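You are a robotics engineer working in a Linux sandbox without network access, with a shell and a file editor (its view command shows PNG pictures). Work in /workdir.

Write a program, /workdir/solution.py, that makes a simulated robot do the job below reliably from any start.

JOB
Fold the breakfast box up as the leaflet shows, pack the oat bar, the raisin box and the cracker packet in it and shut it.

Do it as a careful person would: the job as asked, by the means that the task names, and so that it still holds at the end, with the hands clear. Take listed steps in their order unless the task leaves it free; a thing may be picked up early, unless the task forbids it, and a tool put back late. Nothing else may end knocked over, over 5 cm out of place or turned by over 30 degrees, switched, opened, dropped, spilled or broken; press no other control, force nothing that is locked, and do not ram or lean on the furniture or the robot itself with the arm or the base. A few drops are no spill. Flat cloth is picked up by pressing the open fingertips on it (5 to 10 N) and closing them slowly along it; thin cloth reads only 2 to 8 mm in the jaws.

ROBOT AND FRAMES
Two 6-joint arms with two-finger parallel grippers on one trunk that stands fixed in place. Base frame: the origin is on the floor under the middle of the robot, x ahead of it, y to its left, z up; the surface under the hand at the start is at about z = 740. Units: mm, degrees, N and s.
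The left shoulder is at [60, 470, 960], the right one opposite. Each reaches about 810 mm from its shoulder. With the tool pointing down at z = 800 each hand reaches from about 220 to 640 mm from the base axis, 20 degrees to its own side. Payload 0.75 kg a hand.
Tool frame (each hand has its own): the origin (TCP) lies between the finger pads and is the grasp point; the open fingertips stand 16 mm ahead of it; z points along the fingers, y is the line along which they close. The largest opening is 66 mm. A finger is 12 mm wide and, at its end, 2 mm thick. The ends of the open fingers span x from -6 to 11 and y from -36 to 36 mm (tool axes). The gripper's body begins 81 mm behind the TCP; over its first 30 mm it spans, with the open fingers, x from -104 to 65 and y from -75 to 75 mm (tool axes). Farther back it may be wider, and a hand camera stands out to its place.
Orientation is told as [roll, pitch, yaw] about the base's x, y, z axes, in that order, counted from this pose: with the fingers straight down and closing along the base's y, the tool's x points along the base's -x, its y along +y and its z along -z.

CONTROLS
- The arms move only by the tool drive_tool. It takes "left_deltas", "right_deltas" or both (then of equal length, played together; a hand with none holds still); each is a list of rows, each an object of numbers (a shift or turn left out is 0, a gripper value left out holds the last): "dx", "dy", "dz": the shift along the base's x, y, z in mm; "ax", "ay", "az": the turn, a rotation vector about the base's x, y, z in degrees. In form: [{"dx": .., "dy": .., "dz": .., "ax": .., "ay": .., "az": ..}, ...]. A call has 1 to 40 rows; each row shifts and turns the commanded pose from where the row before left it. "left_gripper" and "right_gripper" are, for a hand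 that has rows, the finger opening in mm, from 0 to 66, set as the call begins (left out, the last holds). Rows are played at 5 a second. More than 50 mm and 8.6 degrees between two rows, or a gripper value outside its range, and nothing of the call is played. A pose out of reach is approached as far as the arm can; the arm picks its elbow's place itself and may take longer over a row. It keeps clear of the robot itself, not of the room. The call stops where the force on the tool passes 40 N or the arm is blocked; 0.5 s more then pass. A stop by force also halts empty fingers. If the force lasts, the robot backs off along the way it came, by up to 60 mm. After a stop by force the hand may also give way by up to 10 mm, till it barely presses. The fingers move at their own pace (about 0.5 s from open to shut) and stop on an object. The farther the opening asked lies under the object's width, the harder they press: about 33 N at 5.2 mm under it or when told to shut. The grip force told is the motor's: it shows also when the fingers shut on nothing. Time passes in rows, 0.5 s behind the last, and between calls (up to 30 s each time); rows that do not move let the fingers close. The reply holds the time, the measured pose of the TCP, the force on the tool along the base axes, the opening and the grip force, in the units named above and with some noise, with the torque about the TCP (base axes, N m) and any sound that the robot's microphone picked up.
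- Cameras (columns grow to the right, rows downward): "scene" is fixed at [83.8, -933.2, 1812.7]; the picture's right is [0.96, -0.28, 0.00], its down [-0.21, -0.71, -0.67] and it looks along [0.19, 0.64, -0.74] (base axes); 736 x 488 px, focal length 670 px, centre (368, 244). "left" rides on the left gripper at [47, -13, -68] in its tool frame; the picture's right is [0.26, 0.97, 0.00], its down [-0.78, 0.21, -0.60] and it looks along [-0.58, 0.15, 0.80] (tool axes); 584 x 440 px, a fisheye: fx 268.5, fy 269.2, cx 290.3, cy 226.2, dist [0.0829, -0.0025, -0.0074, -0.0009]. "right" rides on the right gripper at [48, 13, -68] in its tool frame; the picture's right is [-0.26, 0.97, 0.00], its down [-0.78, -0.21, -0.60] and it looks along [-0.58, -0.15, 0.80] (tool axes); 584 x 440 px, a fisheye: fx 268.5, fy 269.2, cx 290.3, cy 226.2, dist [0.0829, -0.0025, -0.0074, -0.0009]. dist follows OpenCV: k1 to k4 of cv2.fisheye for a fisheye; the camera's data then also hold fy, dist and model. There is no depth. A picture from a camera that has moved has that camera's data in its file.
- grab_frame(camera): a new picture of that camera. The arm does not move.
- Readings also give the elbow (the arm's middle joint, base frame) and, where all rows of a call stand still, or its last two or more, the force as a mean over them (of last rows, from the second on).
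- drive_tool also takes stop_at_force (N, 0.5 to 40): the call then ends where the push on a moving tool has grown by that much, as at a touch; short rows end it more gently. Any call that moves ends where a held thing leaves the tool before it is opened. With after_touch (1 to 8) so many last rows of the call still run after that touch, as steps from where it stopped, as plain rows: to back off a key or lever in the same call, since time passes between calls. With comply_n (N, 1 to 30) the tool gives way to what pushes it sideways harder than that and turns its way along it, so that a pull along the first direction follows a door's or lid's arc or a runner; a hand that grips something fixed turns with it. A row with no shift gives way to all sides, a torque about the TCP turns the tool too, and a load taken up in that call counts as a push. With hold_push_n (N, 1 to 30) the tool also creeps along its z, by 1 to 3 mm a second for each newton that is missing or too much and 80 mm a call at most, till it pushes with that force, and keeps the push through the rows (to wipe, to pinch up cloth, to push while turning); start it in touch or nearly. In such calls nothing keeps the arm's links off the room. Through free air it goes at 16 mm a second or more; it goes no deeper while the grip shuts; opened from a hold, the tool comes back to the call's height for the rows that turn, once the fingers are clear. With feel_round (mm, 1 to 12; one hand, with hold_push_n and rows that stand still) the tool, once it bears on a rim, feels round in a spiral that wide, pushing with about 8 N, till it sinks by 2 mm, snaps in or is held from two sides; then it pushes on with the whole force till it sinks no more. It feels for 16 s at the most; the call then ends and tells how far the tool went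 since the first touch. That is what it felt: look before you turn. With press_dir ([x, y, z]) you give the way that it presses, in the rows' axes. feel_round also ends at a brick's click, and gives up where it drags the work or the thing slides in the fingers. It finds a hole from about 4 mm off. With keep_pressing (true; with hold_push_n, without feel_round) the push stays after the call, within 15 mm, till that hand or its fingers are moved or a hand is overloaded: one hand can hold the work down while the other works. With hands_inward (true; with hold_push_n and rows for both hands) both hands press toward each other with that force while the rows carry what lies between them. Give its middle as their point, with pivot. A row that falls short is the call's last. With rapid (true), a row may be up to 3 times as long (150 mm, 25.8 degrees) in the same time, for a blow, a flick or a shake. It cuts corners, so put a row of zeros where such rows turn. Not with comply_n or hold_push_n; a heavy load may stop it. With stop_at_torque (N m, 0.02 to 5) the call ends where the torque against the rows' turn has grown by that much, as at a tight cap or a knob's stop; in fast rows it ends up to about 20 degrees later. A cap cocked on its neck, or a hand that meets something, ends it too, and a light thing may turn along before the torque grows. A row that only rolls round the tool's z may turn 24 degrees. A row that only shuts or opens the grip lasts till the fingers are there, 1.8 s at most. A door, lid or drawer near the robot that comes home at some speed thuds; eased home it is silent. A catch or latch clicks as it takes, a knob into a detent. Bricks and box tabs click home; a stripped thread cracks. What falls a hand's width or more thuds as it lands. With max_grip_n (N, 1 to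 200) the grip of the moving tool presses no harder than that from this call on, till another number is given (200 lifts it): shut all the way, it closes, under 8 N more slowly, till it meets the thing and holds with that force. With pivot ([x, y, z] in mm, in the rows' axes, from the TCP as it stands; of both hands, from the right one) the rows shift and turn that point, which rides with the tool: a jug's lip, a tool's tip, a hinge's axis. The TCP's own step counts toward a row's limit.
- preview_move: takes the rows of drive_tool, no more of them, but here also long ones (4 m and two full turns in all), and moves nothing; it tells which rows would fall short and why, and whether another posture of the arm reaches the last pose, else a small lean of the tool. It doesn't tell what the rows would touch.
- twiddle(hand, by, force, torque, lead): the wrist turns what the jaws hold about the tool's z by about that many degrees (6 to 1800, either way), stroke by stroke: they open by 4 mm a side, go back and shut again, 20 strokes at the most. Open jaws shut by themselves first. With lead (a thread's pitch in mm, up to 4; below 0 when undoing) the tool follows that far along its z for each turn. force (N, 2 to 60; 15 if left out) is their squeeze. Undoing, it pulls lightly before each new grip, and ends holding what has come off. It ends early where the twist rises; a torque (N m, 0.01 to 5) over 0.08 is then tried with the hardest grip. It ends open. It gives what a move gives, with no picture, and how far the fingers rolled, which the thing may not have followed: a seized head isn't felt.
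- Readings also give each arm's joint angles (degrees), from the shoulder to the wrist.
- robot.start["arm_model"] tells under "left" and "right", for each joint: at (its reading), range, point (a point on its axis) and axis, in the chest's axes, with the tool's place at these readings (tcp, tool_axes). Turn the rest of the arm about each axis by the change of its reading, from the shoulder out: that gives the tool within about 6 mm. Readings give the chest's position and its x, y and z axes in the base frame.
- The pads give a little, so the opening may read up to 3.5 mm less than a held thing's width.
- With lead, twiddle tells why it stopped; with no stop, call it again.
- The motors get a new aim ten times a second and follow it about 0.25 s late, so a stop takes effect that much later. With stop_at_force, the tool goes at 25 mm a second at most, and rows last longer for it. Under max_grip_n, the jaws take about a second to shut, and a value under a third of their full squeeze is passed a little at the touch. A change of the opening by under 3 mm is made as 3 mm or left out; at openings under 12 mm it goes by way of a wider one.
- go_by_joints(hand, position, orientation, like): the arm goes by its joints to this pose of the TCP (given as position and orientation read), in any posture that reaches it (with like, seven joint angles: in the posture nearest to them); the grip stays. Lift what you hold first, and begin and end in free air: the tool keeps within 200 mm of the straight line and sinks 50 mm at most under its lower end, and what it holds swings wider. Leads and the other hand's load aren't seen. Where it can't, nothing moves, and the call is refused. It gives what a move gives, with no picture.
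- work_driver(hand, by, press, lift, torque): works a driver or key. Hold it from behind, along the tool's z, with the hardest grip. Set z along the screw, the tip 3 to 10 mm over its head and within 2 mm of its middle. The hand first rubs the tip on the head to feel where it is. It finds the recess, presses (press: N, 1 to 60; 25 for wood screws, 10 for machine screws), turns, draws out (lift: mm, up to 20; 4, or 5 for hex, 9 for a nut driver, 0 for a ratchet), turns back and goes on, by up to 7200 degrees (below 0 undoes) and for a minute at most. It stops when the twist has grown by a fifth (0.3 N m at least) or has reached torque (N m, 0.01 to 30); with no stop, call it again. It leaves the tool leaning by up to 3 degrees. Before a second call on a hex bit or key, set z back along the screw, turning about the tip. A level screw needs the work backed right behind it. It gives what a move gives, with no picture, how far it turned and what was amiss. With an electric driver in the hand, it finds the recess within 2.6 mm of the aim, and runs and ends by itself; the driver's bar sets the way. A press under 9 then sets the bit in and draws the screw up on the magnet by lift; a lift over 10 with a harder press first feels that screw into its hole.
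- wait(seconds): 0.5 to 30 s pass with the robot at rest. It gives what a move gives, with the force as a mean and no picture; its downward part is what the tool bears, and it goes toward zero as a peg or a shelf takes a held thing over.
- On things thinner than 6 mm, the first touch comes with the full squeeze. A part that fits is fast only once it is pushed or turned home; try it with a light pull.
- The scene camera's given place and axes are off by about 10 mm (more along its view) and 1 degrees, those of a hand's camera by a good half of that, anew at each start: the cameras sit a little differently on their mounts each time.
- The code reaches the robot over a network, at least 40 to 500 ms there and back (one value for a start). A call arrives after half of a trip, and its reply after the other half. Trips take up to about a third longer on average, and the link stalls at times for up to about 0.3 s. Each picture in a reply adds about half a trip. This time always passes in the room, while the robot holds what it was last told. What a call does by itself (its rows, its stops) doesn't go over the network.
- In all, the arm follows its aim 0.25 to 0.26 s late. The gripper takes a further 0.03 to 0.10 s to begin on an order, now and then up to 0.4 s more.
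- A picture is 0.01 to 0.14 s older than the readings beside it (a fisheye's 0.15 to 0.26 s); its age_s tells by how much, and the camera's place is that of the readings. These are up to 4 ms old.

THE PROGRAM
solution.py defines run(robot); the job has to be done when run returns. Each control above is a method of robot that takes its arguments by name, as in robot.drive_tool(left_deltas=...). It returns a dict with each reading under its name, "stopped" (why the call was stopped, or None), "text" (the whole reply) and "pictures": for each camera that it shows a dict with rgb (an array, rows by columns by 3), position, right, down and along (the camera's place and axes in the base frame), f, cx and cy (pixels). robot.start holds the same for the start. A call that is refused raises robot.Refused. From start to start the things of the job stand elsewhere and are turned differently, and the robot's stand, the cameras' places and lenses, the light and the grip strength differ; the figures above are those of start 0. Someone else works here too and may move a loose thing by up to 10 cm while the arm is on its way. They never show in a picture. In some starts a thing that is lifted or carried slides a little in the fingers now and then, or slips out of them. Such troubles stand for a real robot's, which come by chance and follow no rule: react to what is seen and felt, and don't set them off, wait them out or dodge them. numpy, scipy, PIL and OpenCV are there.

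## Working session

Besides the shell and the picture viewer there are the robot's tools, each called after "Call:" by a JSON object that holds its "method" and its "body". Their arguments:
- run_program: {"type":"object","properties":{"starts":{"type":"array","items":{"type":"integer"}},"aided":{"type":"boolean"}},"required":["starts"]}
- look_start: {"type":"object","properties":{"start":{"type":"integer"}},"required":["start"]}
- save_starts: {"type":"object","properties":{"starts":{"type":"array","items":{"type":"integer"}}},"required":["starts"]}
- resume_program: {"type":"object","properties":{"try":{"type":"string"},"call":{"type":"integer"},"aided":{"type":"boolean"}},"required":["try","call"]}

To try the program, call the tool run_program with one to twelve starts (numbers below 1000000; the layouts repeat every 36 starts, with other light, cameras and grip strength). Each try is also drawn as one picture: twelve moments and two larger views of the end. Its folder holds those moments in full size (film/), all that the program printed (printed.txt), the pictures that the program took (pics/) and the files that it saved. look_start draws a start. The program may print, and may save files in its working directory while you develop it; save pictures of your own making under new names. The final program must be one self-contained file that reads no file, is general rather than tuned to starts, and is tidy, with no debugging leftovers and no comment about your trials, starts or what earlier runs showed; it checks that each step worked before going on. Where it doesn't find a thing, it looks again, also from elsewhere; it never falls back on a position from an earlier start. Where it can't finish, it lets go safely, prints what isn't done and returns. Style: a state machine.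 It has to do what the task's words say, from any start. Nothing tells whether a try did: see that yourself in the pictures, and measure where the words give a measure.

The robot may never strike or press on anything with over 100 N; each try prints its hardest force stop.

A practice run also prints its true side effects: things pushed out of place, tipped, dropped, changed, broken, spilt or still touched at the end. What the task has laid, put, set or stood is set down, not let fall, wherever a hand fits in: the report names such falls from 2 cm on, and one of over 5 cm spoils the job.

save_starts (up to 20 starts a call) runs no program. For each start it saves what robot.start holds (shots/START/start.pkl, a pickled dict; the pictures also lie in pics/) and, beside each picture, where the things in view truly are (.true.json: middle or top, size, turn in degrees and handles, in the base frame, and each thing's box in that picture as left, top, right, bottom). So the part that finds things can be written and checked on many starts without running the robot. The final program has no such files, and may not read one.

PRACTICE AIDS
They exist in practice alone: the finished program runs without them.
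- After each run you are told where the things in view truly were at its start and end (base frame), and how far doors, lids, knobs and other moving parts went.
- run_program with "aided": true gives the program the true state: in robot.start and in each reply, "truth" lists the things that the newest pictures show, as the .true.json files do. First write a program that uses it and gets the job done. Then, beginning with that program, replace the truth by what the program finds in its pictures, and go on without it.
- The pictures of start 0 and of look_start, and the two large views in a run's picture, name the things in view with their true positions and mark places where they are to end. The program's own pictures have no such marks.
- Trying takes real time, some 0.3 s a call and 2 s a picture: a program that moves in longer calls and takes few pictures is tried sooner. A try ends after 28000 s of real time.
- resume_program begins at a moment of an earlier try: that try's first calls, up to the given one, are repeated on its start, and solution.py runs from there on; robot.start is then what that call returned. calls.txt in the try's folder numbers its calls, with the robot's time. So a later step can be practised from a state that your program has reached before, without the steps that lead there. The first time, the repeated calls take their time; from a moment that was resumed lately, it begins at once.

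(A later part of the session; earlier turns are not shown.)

```bash
cd /workdir; ls; ls dev runs; wc -l dev/*.py; cat solution.py
```

```text
dev
mont.py
pics
runs
shots
solution.py
start0
t1.py
t2.py
dev:
W10.pkl
W17.pkl
__pycache__
cal.pkl
est.py
ex.py
geo.py
mot.py
scenecams.pkl
show.sh
t10.py
t3.py
t4.py
t5.py
t6.py
t7.py
t8.py
t9.py
util.py
vis.py

runs:
002_start3
003_start10
004_start10
004_start17
005_start10
006_start10
007_start10
008_start10
  111 dev/est.py
   17 dev/ex.py
  226 dev/geo.py
  122 dev/mot.py
   16 dev/t10.py
   21 dev/t3.py
   25 dev/t4.py
   29 dev/t5.py
   31 dev/t6.py
   19 dev/t7.py
   25 dev/t8.py
   17 dev/t9.py
   39 dev/util.py
  187 dev/vis.py
  885 total
import sys; sys.path.insert(0,'/workdir/dev')
from ex import *
def run(robot):
    g=Rig(robot,'/workdir/runs/006_start10/near.pkl')
    B=g.world.box()
    def L(p): return B@frame(p,[0.3,-.9,-1],Y)
    def R(u,z,a=10,w=40): return B@frame([u,-40,z],[-sd(a),0.2,-cd(a)],X,w/2)
    g.go({'left':L([-30,-40,20]),'right':R(155,20)},rest=1,free=True); status(g,'near')
    g.go({'left':L([-30,-40,4]),'right':R(152,2)},rest=1,step=8); status(g,'down')
    g.go({'left':L([-30,-40,4]),'right':R(152,2)},push={'left':-20*Z,'right':-2*Z},rest=1,step=8); status(g,'press')
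    g.show=['right']; F=12
    g.go({'right':R(145,2)},push={'right':-F*B[:3,0]-1*Z},rest=1,step=2); status(g,'in','side+')
    for a in [5,10,15,22,30,45,60]:
        g.go({'right':R(96.5+48*cd(a),2+48*sd(a)-a/6)},push={'right':min(1,(60-a)/30)*F*B[:3,:3]@[-cd(a),0,0.3*cd(a)]},rest=1,step=4); status(g,'arc%d'%a,'side+','fear+')
    g.look('right'); g.look('scene'); g.mark('up60')
    for a in [60,90,110,130,150]:
        if a<=90: g.go({'right':R(98+30*cd(a),30*sd(a))},rest=1,step=10)
        else: g.go({'right':[R(100,30),R(96.5+38*cd(a-5),38*sd(a)+3)]},rest=1,step=10)
        status(g,'push%d'%a,'side+','fear+')
        g.go({'right':[R(105,30),R(140,25)]},rest=1,step=10); status(g,'back','side+')
        g.go({'right':R(140,25)},rest=25); status(g,'wait','side+')
    g.look('right'); g.look('scene')
    g.save()
```

```bash
cd /workdir/dev; cat geo.py mot.py ex.py
```

```text
import numpy as np
import cv2
from scipy.spatial.transform import Rotation

TABLE = 740.0
CARD = 3.0
X, Y, Z = np.eye(3)
TOOL_DOWN = np.diag([-1.0, 1.0, -1.0])


# ---------------------------------------------------------------- geometry

def rot(axis, degrees):
    """Rotation matrix about an axis."""
    return cv2.Rodrigues(unit(axis) * np.radians(degrees))[0]


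def expm(vector):
    """Rotation matrix of a rotation vector in degrees."""
    return cv2.Rodrigues(np.radians(np.asarray(vector, float)))[0]


def logm(matrix):
    """Rotation vector, in degrees, of a rotation matrix."""
    return Rotation.from_matrix(matrix).as_rotvec(degrees=True)


def unit(vector):
    vector = np.asarray(vector, float)
    return vector / np.linalg.norm(vector)


def pose(rotation=np.eye(3), position=(0, 0, 0)):
    matrix = np.eye(4)
    matrix[:3, :3] = rotation
    matrix[:3, 3] = position
    return matrix


def inverse(matrix):
    return pose(matrix[:3, :3].T, -matrix[:3, :3].T @ matrix[:3, 3])


def apply(matrix, points):
    return np.asarray(points, float) @ matrix[:3, :3].T + matrix[:3, 3]


def twist(six):
    """Pose of a shift (mm) and a rotation vector (degrees)."""
    return pose(expm(six[3:]), six[:3])


def turn_about(point, axis, degrees):
    rotation = rot(axis, degrees)
    return pose(rotation, np.asarray(point, float) - rotation @ point)


def on_table(x, y, yaw):
    return pose(rot(Z, yaw), (x, y, TABLE))


def wrap(degrees, period=360.0):
    return (degrees + period / 2) % period - period / 2


# ---------------------------------------------------------------- arm

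UPPER = np.array([60.0, 0.0, 300.0])
FOREARM = 300.0
HAND = 199.8
SIDE = {"left": -1.0, "right": 1.0}
JOINT_RANGE = np.array([[-175, 175], [-104, 70], [2, 178], [-175, 175], [-105, 126], [-175, 175]], float)


def shoulder(hand):
    return np.array([60.0, -470.0 * SIDE[hand], 960.0])


def arm_frames(hand, q):
    """Points and axes of the six joints, and the tool's pose."""
    s = SIDE[hand]
    r0 = rot(Z, s * q[0])
    r1 = r0 @ rot(Y, q[1])
    elbow = shoulder(hand) + r1 @ UPPER
    r2 = r1 @ rot(Y, q[2])
    wrist = elbow + r2[:, 2] * FOREARM
    r3 = r2 @ rot(Z, s * q[3])
    r4 = r3 @ rot(Y, q[4])
    r5 = r4 @ rot(Z, s * q[5])
    points = np.array([shoulder(hand), shoulder(hand), elbow, wrist, wrist, wrist])
    axes = np.array([s * Z, r0[:, 1], r1[:, 1], s * r2[:, 2], r3[:, 1], s * r4[:, 2]])
    return points, axes, pose(r5, wrist + r5[:, 2] * HAND)


def forward(hand, q):
    return arm_frames(hand, q)[2]


def joints_for(hand, tool, near=None):
    """Joint angles that give a tool pose (elbow up), or None out of reach."""
    s = SIDE[hand]
    wrist = tool[:3, 3] - HAND * tool[:3, 2] - shoulder(hand)
    q0 = np.degrees(np.arctan2(wrist[1], wrist[0]))
    out, upper = np.hypot(wrist[0], wrist[1]), np.linalg.norm(UPPER)
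    span = np.hypot(out, wrist[2])
    if span > upper + FOREARM - 0.5:
        return None
    bend = np.degrees(np.arccos((span ** 2 - upper ** 2 - FOREARM ** 2) / (2 * upper * FOREARM)))
    lift = np.degrees(np.arccos((span ** 2 + upper ** 2 - FOREARM ** 2) / (2 * upper * span)))
    offset = np.degrees(np.arctan2(UPPER[0], UPPER[2]))
    q1 = np.degrees(np.arctan2(out, wrist[2])) - lift - offset
    q2 = bend + offset
    m = (rot(Z, q0) @ rot(Y, q1 + q2)).T @ tool[:3, :3]
    q4 = np.degrees(np.arccos(np.clip(m[2, 2], -1, 1)))
    q3 = np.degrees(np.arctan2(m[1, 2], m[0, 2]))
    q5 = np.degrees(np.arctan2(m[2, 1], -m[2, 0]))
    options = [np.array([s * q0, q1, q2, s * q3, q4, s * q5]),
               np.array([s * q0, q1, q2, wrap(s * q3 + 180), -q4, wrap(s * q5 + 180)])]
    if near is None:
        return options[0]
    for q in options:
        q[3:] = near[3:] + wrap(q[3:] - near[3:])
    return min(options, key=lambda q: np.abs(q - near).sum())


def joint_margin(q):
    if q is None:
        return -99.0
    return float(min((q - JOINT_RANGE[:, 0]).min(), (JOINT_RANGE[:, 1] - q).min()))


# ---------------------------------------------------------------- cameras

class Picture:
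    """A picture with its lens and the camera pose that came with it."""

    def __init__(self, data):
        self.rgb = np.asarray(data["rgb"])
        axes = np.array([data["right"], data["down"], data["along"]], float).T
        self.told = pose(Rotation.from_matrix(axes).as_matrix(), data["position"])
        self.focal = np.array([data["f"], data.get("fy", data["f"])], float)
        self.centre = np.array([data["cx"], data["cy"]], float)
        self.dist = data["dist"] if data.get("model") == "fisheye" else None
        self.size = np.array(self.rgb.shape[1::-1])
        smooth = cv2.GaussianBlur(self.rgb.astype(np.float32), (0, 0), 0.8)
        self.light = smooth.mean(2)
        self.brown = np.log((smooth[..., 0] + 8) / (smooth[..., 2] + 8))
        self.dark = 0.27 * np.percentile(self.light, 90)

    def project(self, points):
        """Pixels of points given in the camera's frame."""
        if self.dist is None:
            return points[..., :2] / np.maximum(points[..., 2:], 1.0) * self.focal + self.centre
        radius = np.hypot(points[..., 0], points[..., 1]) + 1e-9
        angle = np.minimum(np.arctan2(radius, points[..., 2]), 1.5)
        k, a2 = self.dist, angle ** 2
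        bent = angle * (1 + a2 * (k[0] + a2 * (k[1] + a2 * (k[2] + a2 * k[3]))))
        return points[..., :2] * (bent / radius)[..., None] * self.focal + self.centre

    def rays(self, pixels):
        """Unit rays, in the camera's frame, through pixels."""
        flat = (np.asarray(pixels, float) - self.centre) / self.focal
        if self.dist is None:
            rays = np.concatenate([flat, np.ones_like(flat[..., :1])], -1)
            return rays / np.linalg.norm(rays, axis=-1, keepdims=True)
        bent = np.linalg.norm(flat, axis=-1) + 1e-9
        angle, k = bent.copy(), self.dist
        for _ in range(8):
            a2 = angle ** 2
            angle = bent / (1 + a2 * (k[0] + a2 * (k[1] + a2 * (k[2] + a2 * k[3]))))
        return np.concatenate([flat * (np.sin(angle) / bent)[..., None], np.cos(angle)[..., None]], -1)

    def sample(self, image, pixels, outside=0.0):
        pixels = pixels.astype(np.float32)
        return cv2.remap(image, pixels[..., 0], pixels[..., 1], cv2.INTER_LINEAR,
                         borderMode=cv2.BORDER_CONSTANT, borderValue=outside)


# ---------------------------------------------------------------- the box
# Box frame: origin under the middle of the floor, y toward the front wall, z up.

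def mirrored(half):
    return half + [(-x, y) for x, y in reversed(half)]


def box_panels():
    """name: (parent, point on the crease, crease axis, outline in the flat blank)."""
    panels = {
        "floor": (None, (0, 0), X, mirrored([(96.5, -101.6), (96.5, 101.6)])),
        "front": ("floor", (0, 101.6), X, mirrored([(96.5, 101.6), (96.5, 149.7)])),
        "top": ("front", (0, 149.7), X, mirrored([(93.5, 149.7), (93.5, 156.2)])),
        "inner": ("top", (0, 156.2), X, mirrored([(93.0, 156.2), (91.5, 201.5), (70, 201.5), (69, 203.8),
                                                  (37, 203.8), (36, 201.5)])),
        "back": ("floor", (0, -101.6), -X, mirrored([(95.0, -149.7), (95.0, -101.6)])),
        "lid": ("back", (0, -149.7), -X, mirrored([(91.7, -343.2), (91.7, -149.7)])),
        "tuck": ("lid", (0, -343.2), -X, mirrored([(74.5, -383.0), (86.0, -343.2)])),
    }
    for tag, s in (("+", 1), ("-", -1)):
        def side(points):
            return [(s * x, y) for x, y in points][::s]
        panels["side" + tag] = ("floor", (s * 96.5, 0), -s * Y,
                                side([(96.5, -98.2), (144.8, -98.2), (144.8, 98.2), (96.5, 98.2)]))
        panels["fear" + tag] = ("side" + tag, (0, 98.2), X,
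                                side([(99.0, 98.2), (143.3, 98.2), (143.3, 136), (133, 156.4), (99.0, 156.4)]))
        panels["bear" + tag] = ("side" + tag, (0, -98.2), -X,
                                side([(99.0, -155.5), (133, -155.5), (143.3, -133), (143.3, -98.2), (99.0, -98.2)]))
        panels["wing" + tag] = ("lid", (s * 91.7, 0), -s * Y,
                                side([(91.7, -337), (131.3, -322.5), (131.3, -201), (120, -180), (106, -163.5),
                                      (91.7, -157.5)]))
    return panels


PANELS = box_panels()


def panel_poses(angles):
    """Pose of each panel: from the flat blank to the box frame."""
    poses = {}
    for name, (parent, point, axis, _) in PANELS.items():
        if parent is None:
            poses[name] = np.eye(4)
        elif angles.get(name, 0.0) == 0.0:
            poses[name] = poses[parent]
        else:
            poses[name] = poses[parent] @ turn_about(np.r_[point, CARD / 2], axis, angles[name])
    return poses
from est import *
import pickle,time
KEYS=("dx","dy","dz","ax","ay","az")
def tool_pose(r,h):
    return pose(Rotation.from_euler("xyz",r[h+"_orientation"],degrees=True).as_matrix()@TOOL_DOWN,r[h+"_position"])
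def rpy(p,r=0,pi=0,y=0):
    return pose(Rotation.from_euler("xyz",[r,pi,y],degrees=True).as_matrix()@TOOL_DOWN,p)
def gap(a,b):
    return np.r_[b[:3,3]-a[:3,3],logm(b[:3,:3]@a[:3,:3].T)]
def between(a,b,step=40.,turn=7.):
    d=gap(a,b)
    n=max(1,int(np.ceil(max(np.linalg.norm(d[:3])/step,np.linalg.norm(d[3:])/turn))))
    return [pose(expm(d[3:]*k/n)@a[:3,:3],a[:3,3]+d[:3]*k/n) for k in range(1,n+1)]
STIFFNESS=np.array([200,290,230,60,100,60])*1000*np.radians(1)**2
class Unreachable(Exception): pass

class Arm:
    """Keeps one arm's command, and learns how far sag and friction leave the arm behind it."""
    def __init__(self,hand,reply):
        self.hand=hand
        self.q=np.delete(reply[hand+"_joint angles"],2)
        self.read(reply)
        self.command=tool_pose(reply,hand)
        self.aim=self.q.copy()
        self.slip=np.zeros(6); self.push=np.zeros(3)
        self.lag=np.r_[np.zeros(6),-0.8,-0.5,0.08,0.8,0.55,0.2,0.25,0.2]
        self.cov=np.diag(np.square([3,3,4,.7,.7,.7,.4,.4,.05,.25,.2,.08,.08,.08]))
        self.lag[:6]=-np.linalg.solve(self.terms(self.q,self.slip)[:,:6],self.terms(self.q,self.slip)@self.lag)
    def read(self,reply):
        told=np.delete(reply[self.hand+"_joint angles"],2)
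        q=joints_for(self.hand,tool_pose(reply,self.hand),told)
        self.q=q if q is not None and abs(q-told).max()<0.6 else told
        self.width=reply[self.hand+"_width"]
        self.force=np.array(reply[self.hand+"_wrist_force"])
    def jacobian(self,q):
        points,axes,tool=arm_frames(self.hand,q)
        return np.hstack([np.radians(np.cross(axes,tool[:3,3]-points)),axes]).T,tool
    def terms(self,q,slip):
        jac,tool=self.jacobian(q)
        fixed=np.eye(6); fixed[3:,3:]=tool[:3,:3]
        return np.hstack([fixed,(jac*weight_torques(self.hand,q))[:,1:3],jac*slip])
    def command_for(self,q):
        self.slip=np.clip(self.slip+(q-self.aim)/0.2,-1,1)
        self.aim=q
        jac,tool=self.jacobian(q)
        lead=self.terms(q,self.slip)@self.lag+jac@(jac[:3].T@self.push/STIFFNESS)
        return pose(expm(lead[3:])@tool[:3,:3],tool[:3,3]+lead[:3])
    def learn(self):
        terms=self.terms(self.q,self.slip); jac,tool=self.jacobian(self.q)
        noise=jac@np.diag(np.square(0.06+0.35*self.lag[8:]*(2-abs(self.slip))))@jac.T+np.diag([.3]*3+[.01]*3)
        gain=self.cov@terms.T@np.linalg.inv(terms@self.cov@terms.T+noise)
        self.lag=self.lag+gain@(gap(tool,self.command)-terms@self.lag)
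        self.cov=self.cov-gain@terms@self.cov+np.diag([.05]*3+[.002]*3+[0]*8)

class Rig:
    def __init__(s,robot,state=None):
        s.robot=robot; s.r=robot.start; s.log=[]; s.n=0
        s.arms={h:Arm(h,s.r) for h in HANDS}; s.world=World()
        s.f=open('log.txt','w'); s.truth={}
        s.goal={h:s.at(h) for h in HANDS}
        if state: s.n,s.arms,s.world,s.goal,s.truth=pickle.load(open(state,'rb'))
        s.note('start',s.r)
    def mark(s,name):
        pickle.dump((s.n,s.arms,s.world,s.goal,s.truth),open(name+'.pkl','wb')); s.say('MARK',name,'call',s.n,'t',s.r['time_s']); s.save()
    def say(s,*a):
        with np.printoptions(precision=1,suppress=True,linewidth=200): print(*a,file=s.f,flush=True)
    def note(s,kind,r,**kw):
        for t in r.get('truth',[]): s.truth[t['name']]=dict(t,n=s.n)
        s.log.append(dict(kind=kind,n=s.n,x=s.world.x.copy(),cov=s.world.cov.copy(),q={h:s.arms[h].q for h in HANDS},goal=dict(s.goal),r={k:v for k,v in r.items() if k not in('text',)},**kw))
    def save(s): pickle.dump(s.log,open('log.pkl','wb'))
    def at(s,h): return s.world.tool(h,s.arms[h].q)
    def play(s,paths,grip={},rest=0,free=False,push={},**kw):
        n=max(len(p) for p in paths.values())
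        joints={}
        for h,p in paths.items():
            q=s.arms[h].aim; joints[h]=[]
            for T in list(p)+[p[-1]]*(n+rest-len(p)):
                q=s.world.readings_for(h,T,q)
                if joint_margin(q)<0: raise Unreachable((h,T.round(2),q))
                joints[h].append(q)
        rows={h:[] for h in paths}
        before={h:s.arms[h].push for h in push}
        for k in range(n+rest):
            for h in push: s.arms[h].push=before[h]+(np.asarray(push[h],float)-before[h])*min(1,(k+1)/n)
            goals={h:s.arms[h].command_for(joints[h][k]) for h in paths}
            steps={h:gap(s.arms[h].command,goals[h]) for h in paths}
            parts=max(int(max(np.linalg.norm(d[:3])/49.5,np.linalg.norm(d[3:])/8.5))+1 for d in steps.values())
            for h in paths:
                rows[h]+=[dict(zip(KEYS,map(float,steps[h]/parts)))]*parts
                s.arms[h].command=goals[h]
        s.goal.update({h:p[-1] for h,p in paths.items()})
        total=len(next(iter(rows.values())))
        for a in range(0,total,40):
            args=dict(kw)
            for h in paths:
                args[h+'_deltas']=rows[h][a:a+40]
                if h in grip: args[h+'_gripper']=float(grip[h])
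            s.r=s.robot.drive_tool(**args); s.n+=1
            for h in HANDS: s.arms[h].read(s.r)
            s.note('move',s.r)
            if s.r['stopped']:
                s.say('STOP',s.r['stopped'])
                for h in paths:
                    A=s.arms[h]; A.aim=A.q.copy(); A.slip*=0; A.command=A.command_for(A.q); s.goal[h]=s.at(h)
                    A.cov[:6,:6]+=np.diag([25]*3+[1]*3)
                return False
        if free:
            for h in paths: s.arms[h].learn()
        return True
    def go(s,goals,grip={},rest=0,step=40.,turn=7.,**kw):
        paths={}
        for h,Ts in goals.items():
            paths[h]=[]; a=s.goal[h]
            for T in (Ts if isinstance(Ts,list) else [Ts]): paths[h]+=between(a,T,step,turn); a=T
        return s.play(paths,grip,rest,**kw)
    def picture(s,c,data):
        p=Picture(data); p.name=c
        if c!='scene': p.joints=s.arms[c].q
        return p
    def look(s,c):
        f=s.robot.grab_frame(camera=c); s.n+=1; s.note('pic',f)
        return s.picture(c,f['pictures'][c])
from mot import *
TN={'side+':'left side','side-':'right side','fear+':'left front ear','fear-':'right front ear','bear+':'left back ear','bear-':'right back ear','front':'front wall','top':'wall top','inner':'inner wall','back':'back wall','lid':'lid','wing+':'left lid wing','wing-':'right lid wing','tuck':'lid flap'}
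def frame(point,ahead,closing,tip_y=0.):
    """tool pose with z along ahead, y near closing, the tip (at tool y = tip_y) on point"""
    z=unit(ahead); y=unit(np.asarray(closing,float)-np.dot(closing,z)*z); R=np.column_stack([np.cross(y,z),y,z])
    return pose(R,np.asarray(point,float)-R@(TIP+Y*tip_y))
def status(g,tag,*names):
    t=g.truth; b=t.get('breakfast box',{})
    B=g.world.box()
    out=[tag,'n',g.n,'box',b.get('centre'),b.get('yaw'),b.get('tilt')]
    for n in names:
        e=t.get('breakfast box '+TN[n]); out+=[n,None if e is None else (e['now'] if e['n']==g.n else '(%s)'%e['now'])]
    for h in HANDS:
        if h in getattr(g,'show',HANDS): out+=[h[0],'tip',apply(inverse(B)@g.at(h),TIP),'err',B[:3,:3].T@gap(g.goal[h],g.at(h))[:3],'F',B[:3,:3].T@g.arms[h].force]
    g.say(*out)
def sd(a): return np.sin(np.radians(a))
def cd(a): return np.cos(np.radians(a))
```

```bash
cd /workdir/dev; cat vis.py est.py util.py; cat show.sh
```

```text
from geo import *

NAMES = list(PANELS)


def inside(polygon, points, margin=0.0):
    """Which flat points lie inside a (nearly convex, anticlockwise) outline."""
    hull = HULLS[polygon]
    return ((points[..., None, :2] * hull[:, :2]).sum(-1) < hull[:, 2] + margin).all(-1)


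def half_planes(outline):
    corners = cv2.convexHull(np.array(outline, np.float32), clockwise=False)[:, 0].astype(float)
    along = np.roll(corners, -1, 0) - corners
    normals = np.stack([along[:, 1], -along[:, 0]], 1) / np.linalg.norm(along, axis=1)[:, None]
    return np.column_stack([normals, (normals * corners).sum(1)])


HULLS = {name: half_planes(panel[3]) for name, panel in PANELS.items()}


def rim_points(spacing=7.0):
    """Points round each panel: panel index, place in the blank, outward direction, neighbour."""
    rows = []
    for index, name in enumerate(NAMES):
        corners = np.array(PANELS[name][3], float)
        if cv2.contourArea(corners.astype(np.float32), True) < 0:
            corners = corners[::-1]
        for a, b in zip(corners, np.roll(corners, -1, 0)):
            length = np.linalg.norm(b - a)
            out = np.array([b[1] - a[1], a[0] - b[0]]) / length
            count = int((length - 3) / spacing + 0.5)
            for k in range(count):
                point = a + (b - a) * (1.5 + (length - 3) * (k + 0.5) / count) / length
                joined = [n for n in NAMES if n != name and inside(n, point + 0.6 * out)
                          and (PANELS[n][0] == name or PANELS[name][0] == n)]
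                rows.append([index, *point, *out, NAMES.index(joined[0]) if joined else -1])
    rows = np.array(rows)
    zeros = np.zeros(len(rows))
    return (rows[:, 0].astype(int), np.column_stack([rows[:, 1:3], zeros]),
            np.column_stack([rows[:, 3:5], zeros]), rows[:, 5].astype(int))


RIM_PANEL, RIM_POINT, RIM_OUT, RIM_NEXT = rim_points()


def stacked(angles):
    poses = panel_poses(angles)
    return np.array([poses[name] for name in NAMES])


def carry(poses, points):
    return np.einsum("nij,nj->ni", poses[:, :3, :3], points) + poses[:, :3, 3]


def first_hit(poses, eye, targets):
    """Where rays from the eye first meet card, as a share of the way to their targets, and on which panel."""
    share, which = np.full(len(targets), np.inf), np.full(len(targets), -1)
    for index, name in enumerate(NAMES):
        back = inverse(poses[index])
        start, ends = apply(back, eye), apply(back, targets)
        for face in (0.0, CARD):
            with np.errstate(divide="ignore", invalid="ignore"):
                s = (face - start[2]) / (ends[:, 2] - start[2])
                hit = (s > 0) & (s < share) & inside(name, start + s[:, None] * (ends - start))
            share[hit], which[hit] = s[hit], index
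    return share, which


def outline_seen(picture, camera, angles):
    """Visible rim points for a camera pose in the box frame: panel, point, pixel, outward normal, backdrop."""
    poses = stacked(angles)
    eye = camera[:3, 3]
    each = poses[RIM_PANEL]
    place = carry(each, RIM_POINT + Z * CARD / 2)
    out = np.einsum("nij,nj->ni", each[:, :3, :3], RIM_OUT)
    face = each[:, :3, 2]
    to_eye = eye - place
    distance = np.linalg.norm(to_eye, axis=1)
    top_near = (to_eye * face).sum(1) > 0
    cut_seen = (to_eye * out).sum(1) > 0
    points = RIM_POINT + np.outer(top_near != cut_seen, Z * CARD)
    place = carry(each, points)
    to_camera = inverse(camera)
    pixels = picture.project(apply(to_camera, place))
    along = picture.project(apply(to_camera, place + np.cross(face, out))) - pixels
    normals = np.stack([along[:, 1], -along[:, 0]], 1) / (np.linalg.norm(along, axis=1)[:, None] + 1e-9)
    middle = picture.project(apply(to_camera, carry(each, RIM_POINT - 3 * RIM_OUT + Z * CARD / 2)))
    normals *= np.sign(((pixels - middle) * normals).sum(1))[:, None]
    keep = (pixels > 6).all(1) & (pixels < picture.size - 6).all(1) & (apply(to_camera, place)[:, 2] > 20)
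    share, _ = first_hit(poses, eye, place)
    keep &= share > 1 - 4.0 / distance
    backdrop = np.full(len(place), -1)
    for offset in (5.0, 2.0):
        rays = picture.rays(pixels + offset * normals) @ camera[:3, :3].T
        share, which = first_hit(poses, eye, eye + rays * distance[:, None])
        backdrop = np.where(which >= 0, which, backdrop)
        keep &= (which < 0) | (share > 1 + 6.0 / distance)
    return RIM_PANEL[keep], points[keep], pixels[keep], normals[keep], backdrop[keep]


def find_edges(picture, camera, angles, reach):
    """Match the box's outline against the table: panel, point, found pixel, normal."""
    panel, points, pixels, normals, backdrop = outline_seen(picture, camera, angles)
    keep = backdrop < 0
    panel, points, pixels, normals = panel[keep], points[keep], pixels[keep], normals[keep]
    if not len(panel):
        return panel, points, pixels, normals
    steps = np.arange(-reach - 4, reach + 4.01, 0.5)
    line = pixels[:, None] + steps[None, :, None] * normals[:, None]
    brown = picture.sample(picture.brown, line)
    light = np.log(picture.sample(picture.light, line) + 4)
    lit = cv2.erode(light, np.ones((1, 17))) > np.log(picture.dark + 4)
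    kernel = np.array([[1, 1, 1, 1, 1, 0.5, 0, -0.5, -1, -1, -1, -1, -1]], np.float32) / 5.5
    fall = cv2.filter2D(brown, -1, kernel)
    rise = -cv2.filter2D(light, -1, kernel)
    score = np.where(lit & (fall > 0.08), fall + 0.3 * np.clip(rise, -0.2, 0.8), 0)
    score[:, :8] = score[:, -8:] = 0
    best = np.argmax(score * (1 - 0.4 * (steps / (reach + 4)) ** 2), 1).clip(1, len(steps) - 2)
    rows = np.arange(len(best))
    before, peak, after = score[rows, best - 1], score[rows, best], score[rows, best + 1]
    good = (peak > 0.15) & (before > 0) & (after > 0)
    shift = steps[best] + 0.5 * np.clip(0.5 * (before - after) / np.minimum(before - 2 * peak + after, -1e-4), -1, 1)
    return panel[good], points[good], (pixels + shift[:, None] * normals)[good], normals[good]


def edge_errors(picture, camera, angles, edges):
    panel, points, pixels, normals = edges
    seen = picture.project(apply(inverse(camera), carry(stacked(angles)[panel], points)))
    return ((seen - pixels) * normals).sum(1)


def solve(errors, x, sigma, scale, rounds=3):
    """Robust Gauss-Newton; x is pulled toward zero with the given spreads."""
    sigma = np.asarray(sigma, float)
    for _ in range(rounds):
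        now = errors(x)
        slope = np.column_stack([(errors(x + 0.01 * e) - now) / 0.01 for e in np.eye(len(x))])
        step = np.zeros(len(x))
        for _ in range(4):
            weight = 1 / (1 + ((now + slope @ step) / scale) ** 2) / max(scale, 1.5) ** 2
            normal = slope.T @ (slope * weight[:, None]) + np.diag(sigma ** -2.0)
            step = -np.linalg.solve(normal, slope.T @ (weight * now) + x / sigma ** 2)
        x = x + step
    return x, normal


def fit_camera(picture, camera, angles, sigma, reaches=(24, 16, 10, 6, 4, 3)):
    x = np.zeros(6)
    for reach in reaches:
        edges = find_edges(picture, camera @ twist(x), angles, reach)
        x, normal = solve(lambda v: edge_errors(picture, camera @ twist(v), angles, edges), x, sigma, reach / 4, 2)
    return camera @ twist(x), edges, edge_errors(picture, camera @ twist(x), angles, edges), normal


def blank_mask(yaw, cell, size):
    mask = np.zeros((size, size), np.uint8)
    for panel in PANELS.values():
        corners = (np.array(panel[3]) + (0, 90)) @ rot(Z, yaw)[:2, :2].T / cell + size // 2
        cv2.fillPoly(mask, [np.round(corners[:, ::-1] * 8).astype(np.int32)], 1, shift=3)
    return mask


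def search_blank(picture, camera, yaws, cell=6.0):
    """Coarse place of the flat blank on the table, and how well it fits."""
    xs, ys = np.arange(-300, 1000, cell), np.arange(-1000, 700, cell)
    grid = np.stack([*np.meshgrid(xs, ys, indexing="ij"), np.full((len(xs), len(ys)), TABLE)], -1)
    local = apply(inverse(camera), grid)
    pixels = picture.project(local)
    valid = (picture.sample(picture.light, pixels) > picture.dark) & (local[..., 2] > 0)
    brown = picture.sample(picture.brown, pixels)
    best = (-np.inf, None)
    work = valid & (abs(grid[..., 0] - 380) < 200) & (abs(grid[..., 1] + 100) < 500)
    low, high = np.percentile(brown[work], [20, 88])
    image = (np.clip((brown - (low + high) / 2) / (high - low) * 3, -1, 1) * valid).astype(np.float32)
    size = int(680 / cell) | 1
    for yaw in yaws:
        mask = blank_mask(yaw, cell, size)
        ring = cv2.dilate(mask, np.ones((9, 9))) - mask
        band = mask - cv2.erode(mask, np.ones((9, 9)))
        template = (0.25 * mask + band - 1.0 * ring.astype(float)).astype(np.float32)
        score = cv2.matchTemplate(image, template, cv2.TM_CCORR) / np.abs(template).sum()
        i, j = np.unravel_index(score.argmax(), score.shape)
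        if score[i, j] > best[0]:
            middle = np.array([xs[i + size // 2], ys[j + size // 2], 0]) + rot(Z, yaw) @ (0, 90, 0)
            best = (score[i, j], on_table(middle[0], middle[1], yaw))
    return best
from vis import *

HANDS = ("left", "right")
HINGES = NAMES[1:]
TIP = np.array([3.3, 0.0, 15.5])
MOUNT = {"left": pose(Rotation.from_matrix([[0.256, -0.776, -0.577], [0.967, 0.206, 0.152], [0.0, -0.597, 0.802]]).as_matrix(), (47.3, -11.8, -68.3)),
         "right": pose(Rotation.from_matrix([[-0.257, -0.776, -0.577], [0.966, -0.206, -0.154], [0.0, -0.597, 0.802]]).as_matrix(), (47.3, 11.8, -68.3))}


def weight_torques(hand, q):
    """Rough gravity torques at shoulder and elbow, about 1 in a usual posture."""
    points, axes, tool = arm_frames(hand, q)
    masses = ((points[1] + points[2]) / 2, (points[2] + points[3]) / 2, points[3] + 90 * tool[:3, 2])
    levers = [sum(axes[j] @ np.cross(m - points[j], -Z) for m in masses[j - 1:]) for j in (1, 2)]
    return np.array([0, levers[0] / 900, levers[1] / 400, 0, 0, 0])


class World:
    """Gaussian estimate of the arms' and cameras' errors, the box's place and its crease angles."""

    ARM_SPREAD = [4, 4, 4, 0.4, 0.4, 0.4] + [1.5, 1, 1, 4, 3, 3] + [0.4, 0.4] + [5, 5, 5, 0.7, 0.7, 0.7]
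    ARM = {"left": slice(0, 20), "right": slice(20, 40)}
    SCENE, BOX, ANGLES = slice(40, 46), slice(46, 49), slice(49, 49 + len(HINGES))

    def __init__(self):
        spread = self.ARM_SPREAD * 2 + [12, 12, 18, 1.1, 1.1, 1.1] + [40, 40, 4] + [0.05] * len(HINGES)
        self.x = np.zeros(len(spread))
        self.cov = np.diag(np.square(spread, dtype=float))

    def box(self, x=None):
        return on_table(*(self.x if x is None else x)[self.BOX])

    def angles(self, x=None):
        return dict(zip(HINGES, (self.x if x is None else x)[self.ANGLES]))

    def arm_error(self, hand, q, x):
        e = x[self.ARM[hand]]
        base = pose(position=shoulder(hand)) @ twist(e[:6]) @ pose(position=-shoulder(hand))
        return base, e[6:12] + np.r_[0, e[12:14], 0, 0, 0] * weight_torques(hand, q)

    def tool(self, hand, q, x=None):
        """True pose of the tool at these joint readings."""
        base, offsets = self.arm_error(hand, q, self.x if x is None else x)
        return base @ forward(hand, q + offsets)

    def readings_for(self, hand, tool, near):
        """Joint readings at which the tool truly has this pose."""
        base, offsets = self.arm_error(hand, near, self.x)
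        q = joints_for(hand, inverse(base) @ tool, near + offsets)
        return None if q is None else q - self.arm_error(hand, q, self.x)[1]

    def mount(self, hand, x=None):
        return MOUNT[hand] @ twist((self.x if x is None else x)[self.ARM[hand]][14:])

    def camera(self, picture, x=None):
        x = self.x if x is None else x
        if picture.name == "scene":
            return picture.told @ twist(x[self.SCENE])
        return self.tool(picture.name, picture.joints, x) @ self.mount(picture.name, x)

    def loosen(self, shift=0.0, turn=0.0, **angles):
        """Add doubt to the box's place; set creases to (expected angle, spread)."""
        self.cov[self.BOX, self.BOX] += np.diag(np.square([shift, shift, turn]))
        for name, (value, spread) in angles.items():
            i = self.ANGLES.start + HINGES.index(name)
            self.x[i] = value
            self.cov[i, :] = self.cov[:, i] = 0
            self.cov[i, i] = spread ** 2

    def update(self, pictures, reaches=(12, 8, 5, 3, 3)):
        """Fit the box's outline in the pictures; returns the share and number of edge points that agree."""
        count = len(self.x)
        jitter = np.tile([0.5, 0.5, 0.5, 0.12, 0.12, 0.12], len(pictures))
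        prior = np.zeros((count + len(jitter),) * 2)
        prior[:count, :count] = np.linalg.inv(self.cov)
        prior[count:, count:] = np.diag(jitter ** -2.0)
        start = np.r_[self.x, 0 * jitter]
        x = start.copy()

        def view(k, v):
            return inverse(self.box(v)) @ self.camera(pictures[k], v) @ twist(v[count + 6 * k:count + 6 * k + 6])

        for reach in reaches:
            now, slopes = [], []
            for k, picture in enumerate(pictures):
                camera, angles = view(k, x), self.angles(x)
                edges = find_edges(picture, camera, angles, reach)
                errors = edge_errors(picture, camera, angles, edges)
                slope = np.zeros((len(errors), len(x)))
                local = np.column_stack([(edge_errors(picture, camera @ twist(0.01 * e), angles, edges) - errors) / 0.01
                                         for e in np.eye(6)])
                own = self.SCENE if picture.name == "scene" else self.ARM[picture.name]
                for i in np.r_[own, self.BOX, count + 6 * k:count + 6 * k + 6]:
                    change = inverse(camera) @ view(k, x + 0.01 * np.eye(len(x))[i])
                    slope[:, i] = local @ np.r_[change[:3, 3], logm(change[:3, :3])] / 0.01
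                for i, name in enumerate(HINGES, self.ANGLES.start):
                    if self.cov[i, i] > 0.01:
                        moved = {**angles, name: angles[name] + 0.01}
                        slope[:, i] = (edge_errors(picture, camera, moved, edges) - errors) / 0.01
                now.append(errors)
                slopes.append(slope)
            now, slope = np.concatenate(now), np.concatenate(slopes)
            step, scale = np.zeros(len(x)), reach / 4
            for _ in range(6):
                weight = 1 / (1 + ((now + slope @ step) / scale) ** 2) / max(scale, 1.2) ** 2
                normal = slope.T @ (slope * weight[:, None]) + prior
                step = -np.linalg.solve(normal, slope.T @ (weight * now) + prior @ (x - start))
            x = x + step
        self.x, self.cov = x[:count], np.linalg.inv(normal)[:count, :count]
        good = int((np.abs(now + slope @ step) < 1.2).sum())
        return good / max(len(now), 1), good
import json,pickle,glob,sys
from vis import *
def loadpic(f):
    d=json.load(open(f[:-4]+'.json')); d['rgb']=cv2.imread(f)[...,::-1]
    return Picture(d)
def truth(i):
    T={}
    for c in ['scene','left','right']:
        for x in json.load(open(f'/workdir/shots/{i}/pics/000_{c}.true.json'))['things']: T[x['name']]=x
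    return T
def lastrun(k=1): return sorted(glob.glob('/workdir/runs/*'))[-k]
def tile(ims,cols,out='/workdir/pics/m.png'):
    h=max(i.shape[0] for i in ims); w=max(i.shape[1] for i in ims)
    rows=(len(ims)+cols-1)//cols
    M=np.zeros((rows*h,cols*w,3),np.uint8)
    for k,im in enumerate(ims):
        M[k//cols*h:k//cols*h+im.shape[0],k%cols*w:k%cols*w+im.shape[1]]=im
    cv2.imwrite(out,M)
def draw(pic,cam,angles,edges=None,scale=1,flip=None):
    im=cv2.resize(pic.rgb[...,::-1].copy(),None,fx=scale,fy=scale,interpolation=cv2.INTER_CUBIC)
    if cam is not None:
        pn,pt,px,nm,bd=outline_seen(pic,cam,angles)
        for p,b in zip(px,bd): cv2.circle(im,tuple(((p+.5)*scale).astype(int)),1,(0,0,255) if b<0 else (255,0,255),-1)
    if edges is not None:
        for p in edges[2]: cv2.circle(im,tuple(((p+.5)*scale).astype(int)),1,(0,255,0),-1)
    if flip or (flip is None and pic.dist is not None): im=im[::-1,::-1].copy()
    return im
def truebox(T):
    b=T['breakfast box']; a=[];
    # refine yaw from part centres
    ref={'front wall':(0,125.7),'back wall':(0,-125.7),'left side':(120.65,0),'right side':(-120.65,0),'inner wall':(0,180),'left back ear':(120.5,-125.3),'right back ear':(-120.5,-125.3),'left front ear':(120.5,127.3),'right front ear':(-120.5,127.3),'lid':(0,-246.4)}
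    A=[(0,0)];B=[b['centre'][:2]]
    for k,v in ref.items():
        if 'breakfast box '+k in T: A.append(v);B.append(T['breakfast box '+k]['centre'][:2])
    A=np.array(A)@[1,1j];B=np.array(B)@[1,1j]
    z=((B-B.mean())*np.conj(A-A.mean())).sum(); z/=abs(z); c=B.mean()-z*A.mean()
    return on_table(c.real,c.imag,np.degrees(np.angle(z)))
def xyyaw(B): return np.array([B[0,3],B[1,3],np.degrees(np.arctan2(B[1,0],B[0,0]))])
np.set_printoptions(precision=1,suppress=True,linewidth=200)
#!/bin/bash
d=$(ls -d /workdir/runs/* | tail -1); echo $d; cat $d/log.txt | cut -c1-${1:-230}
```

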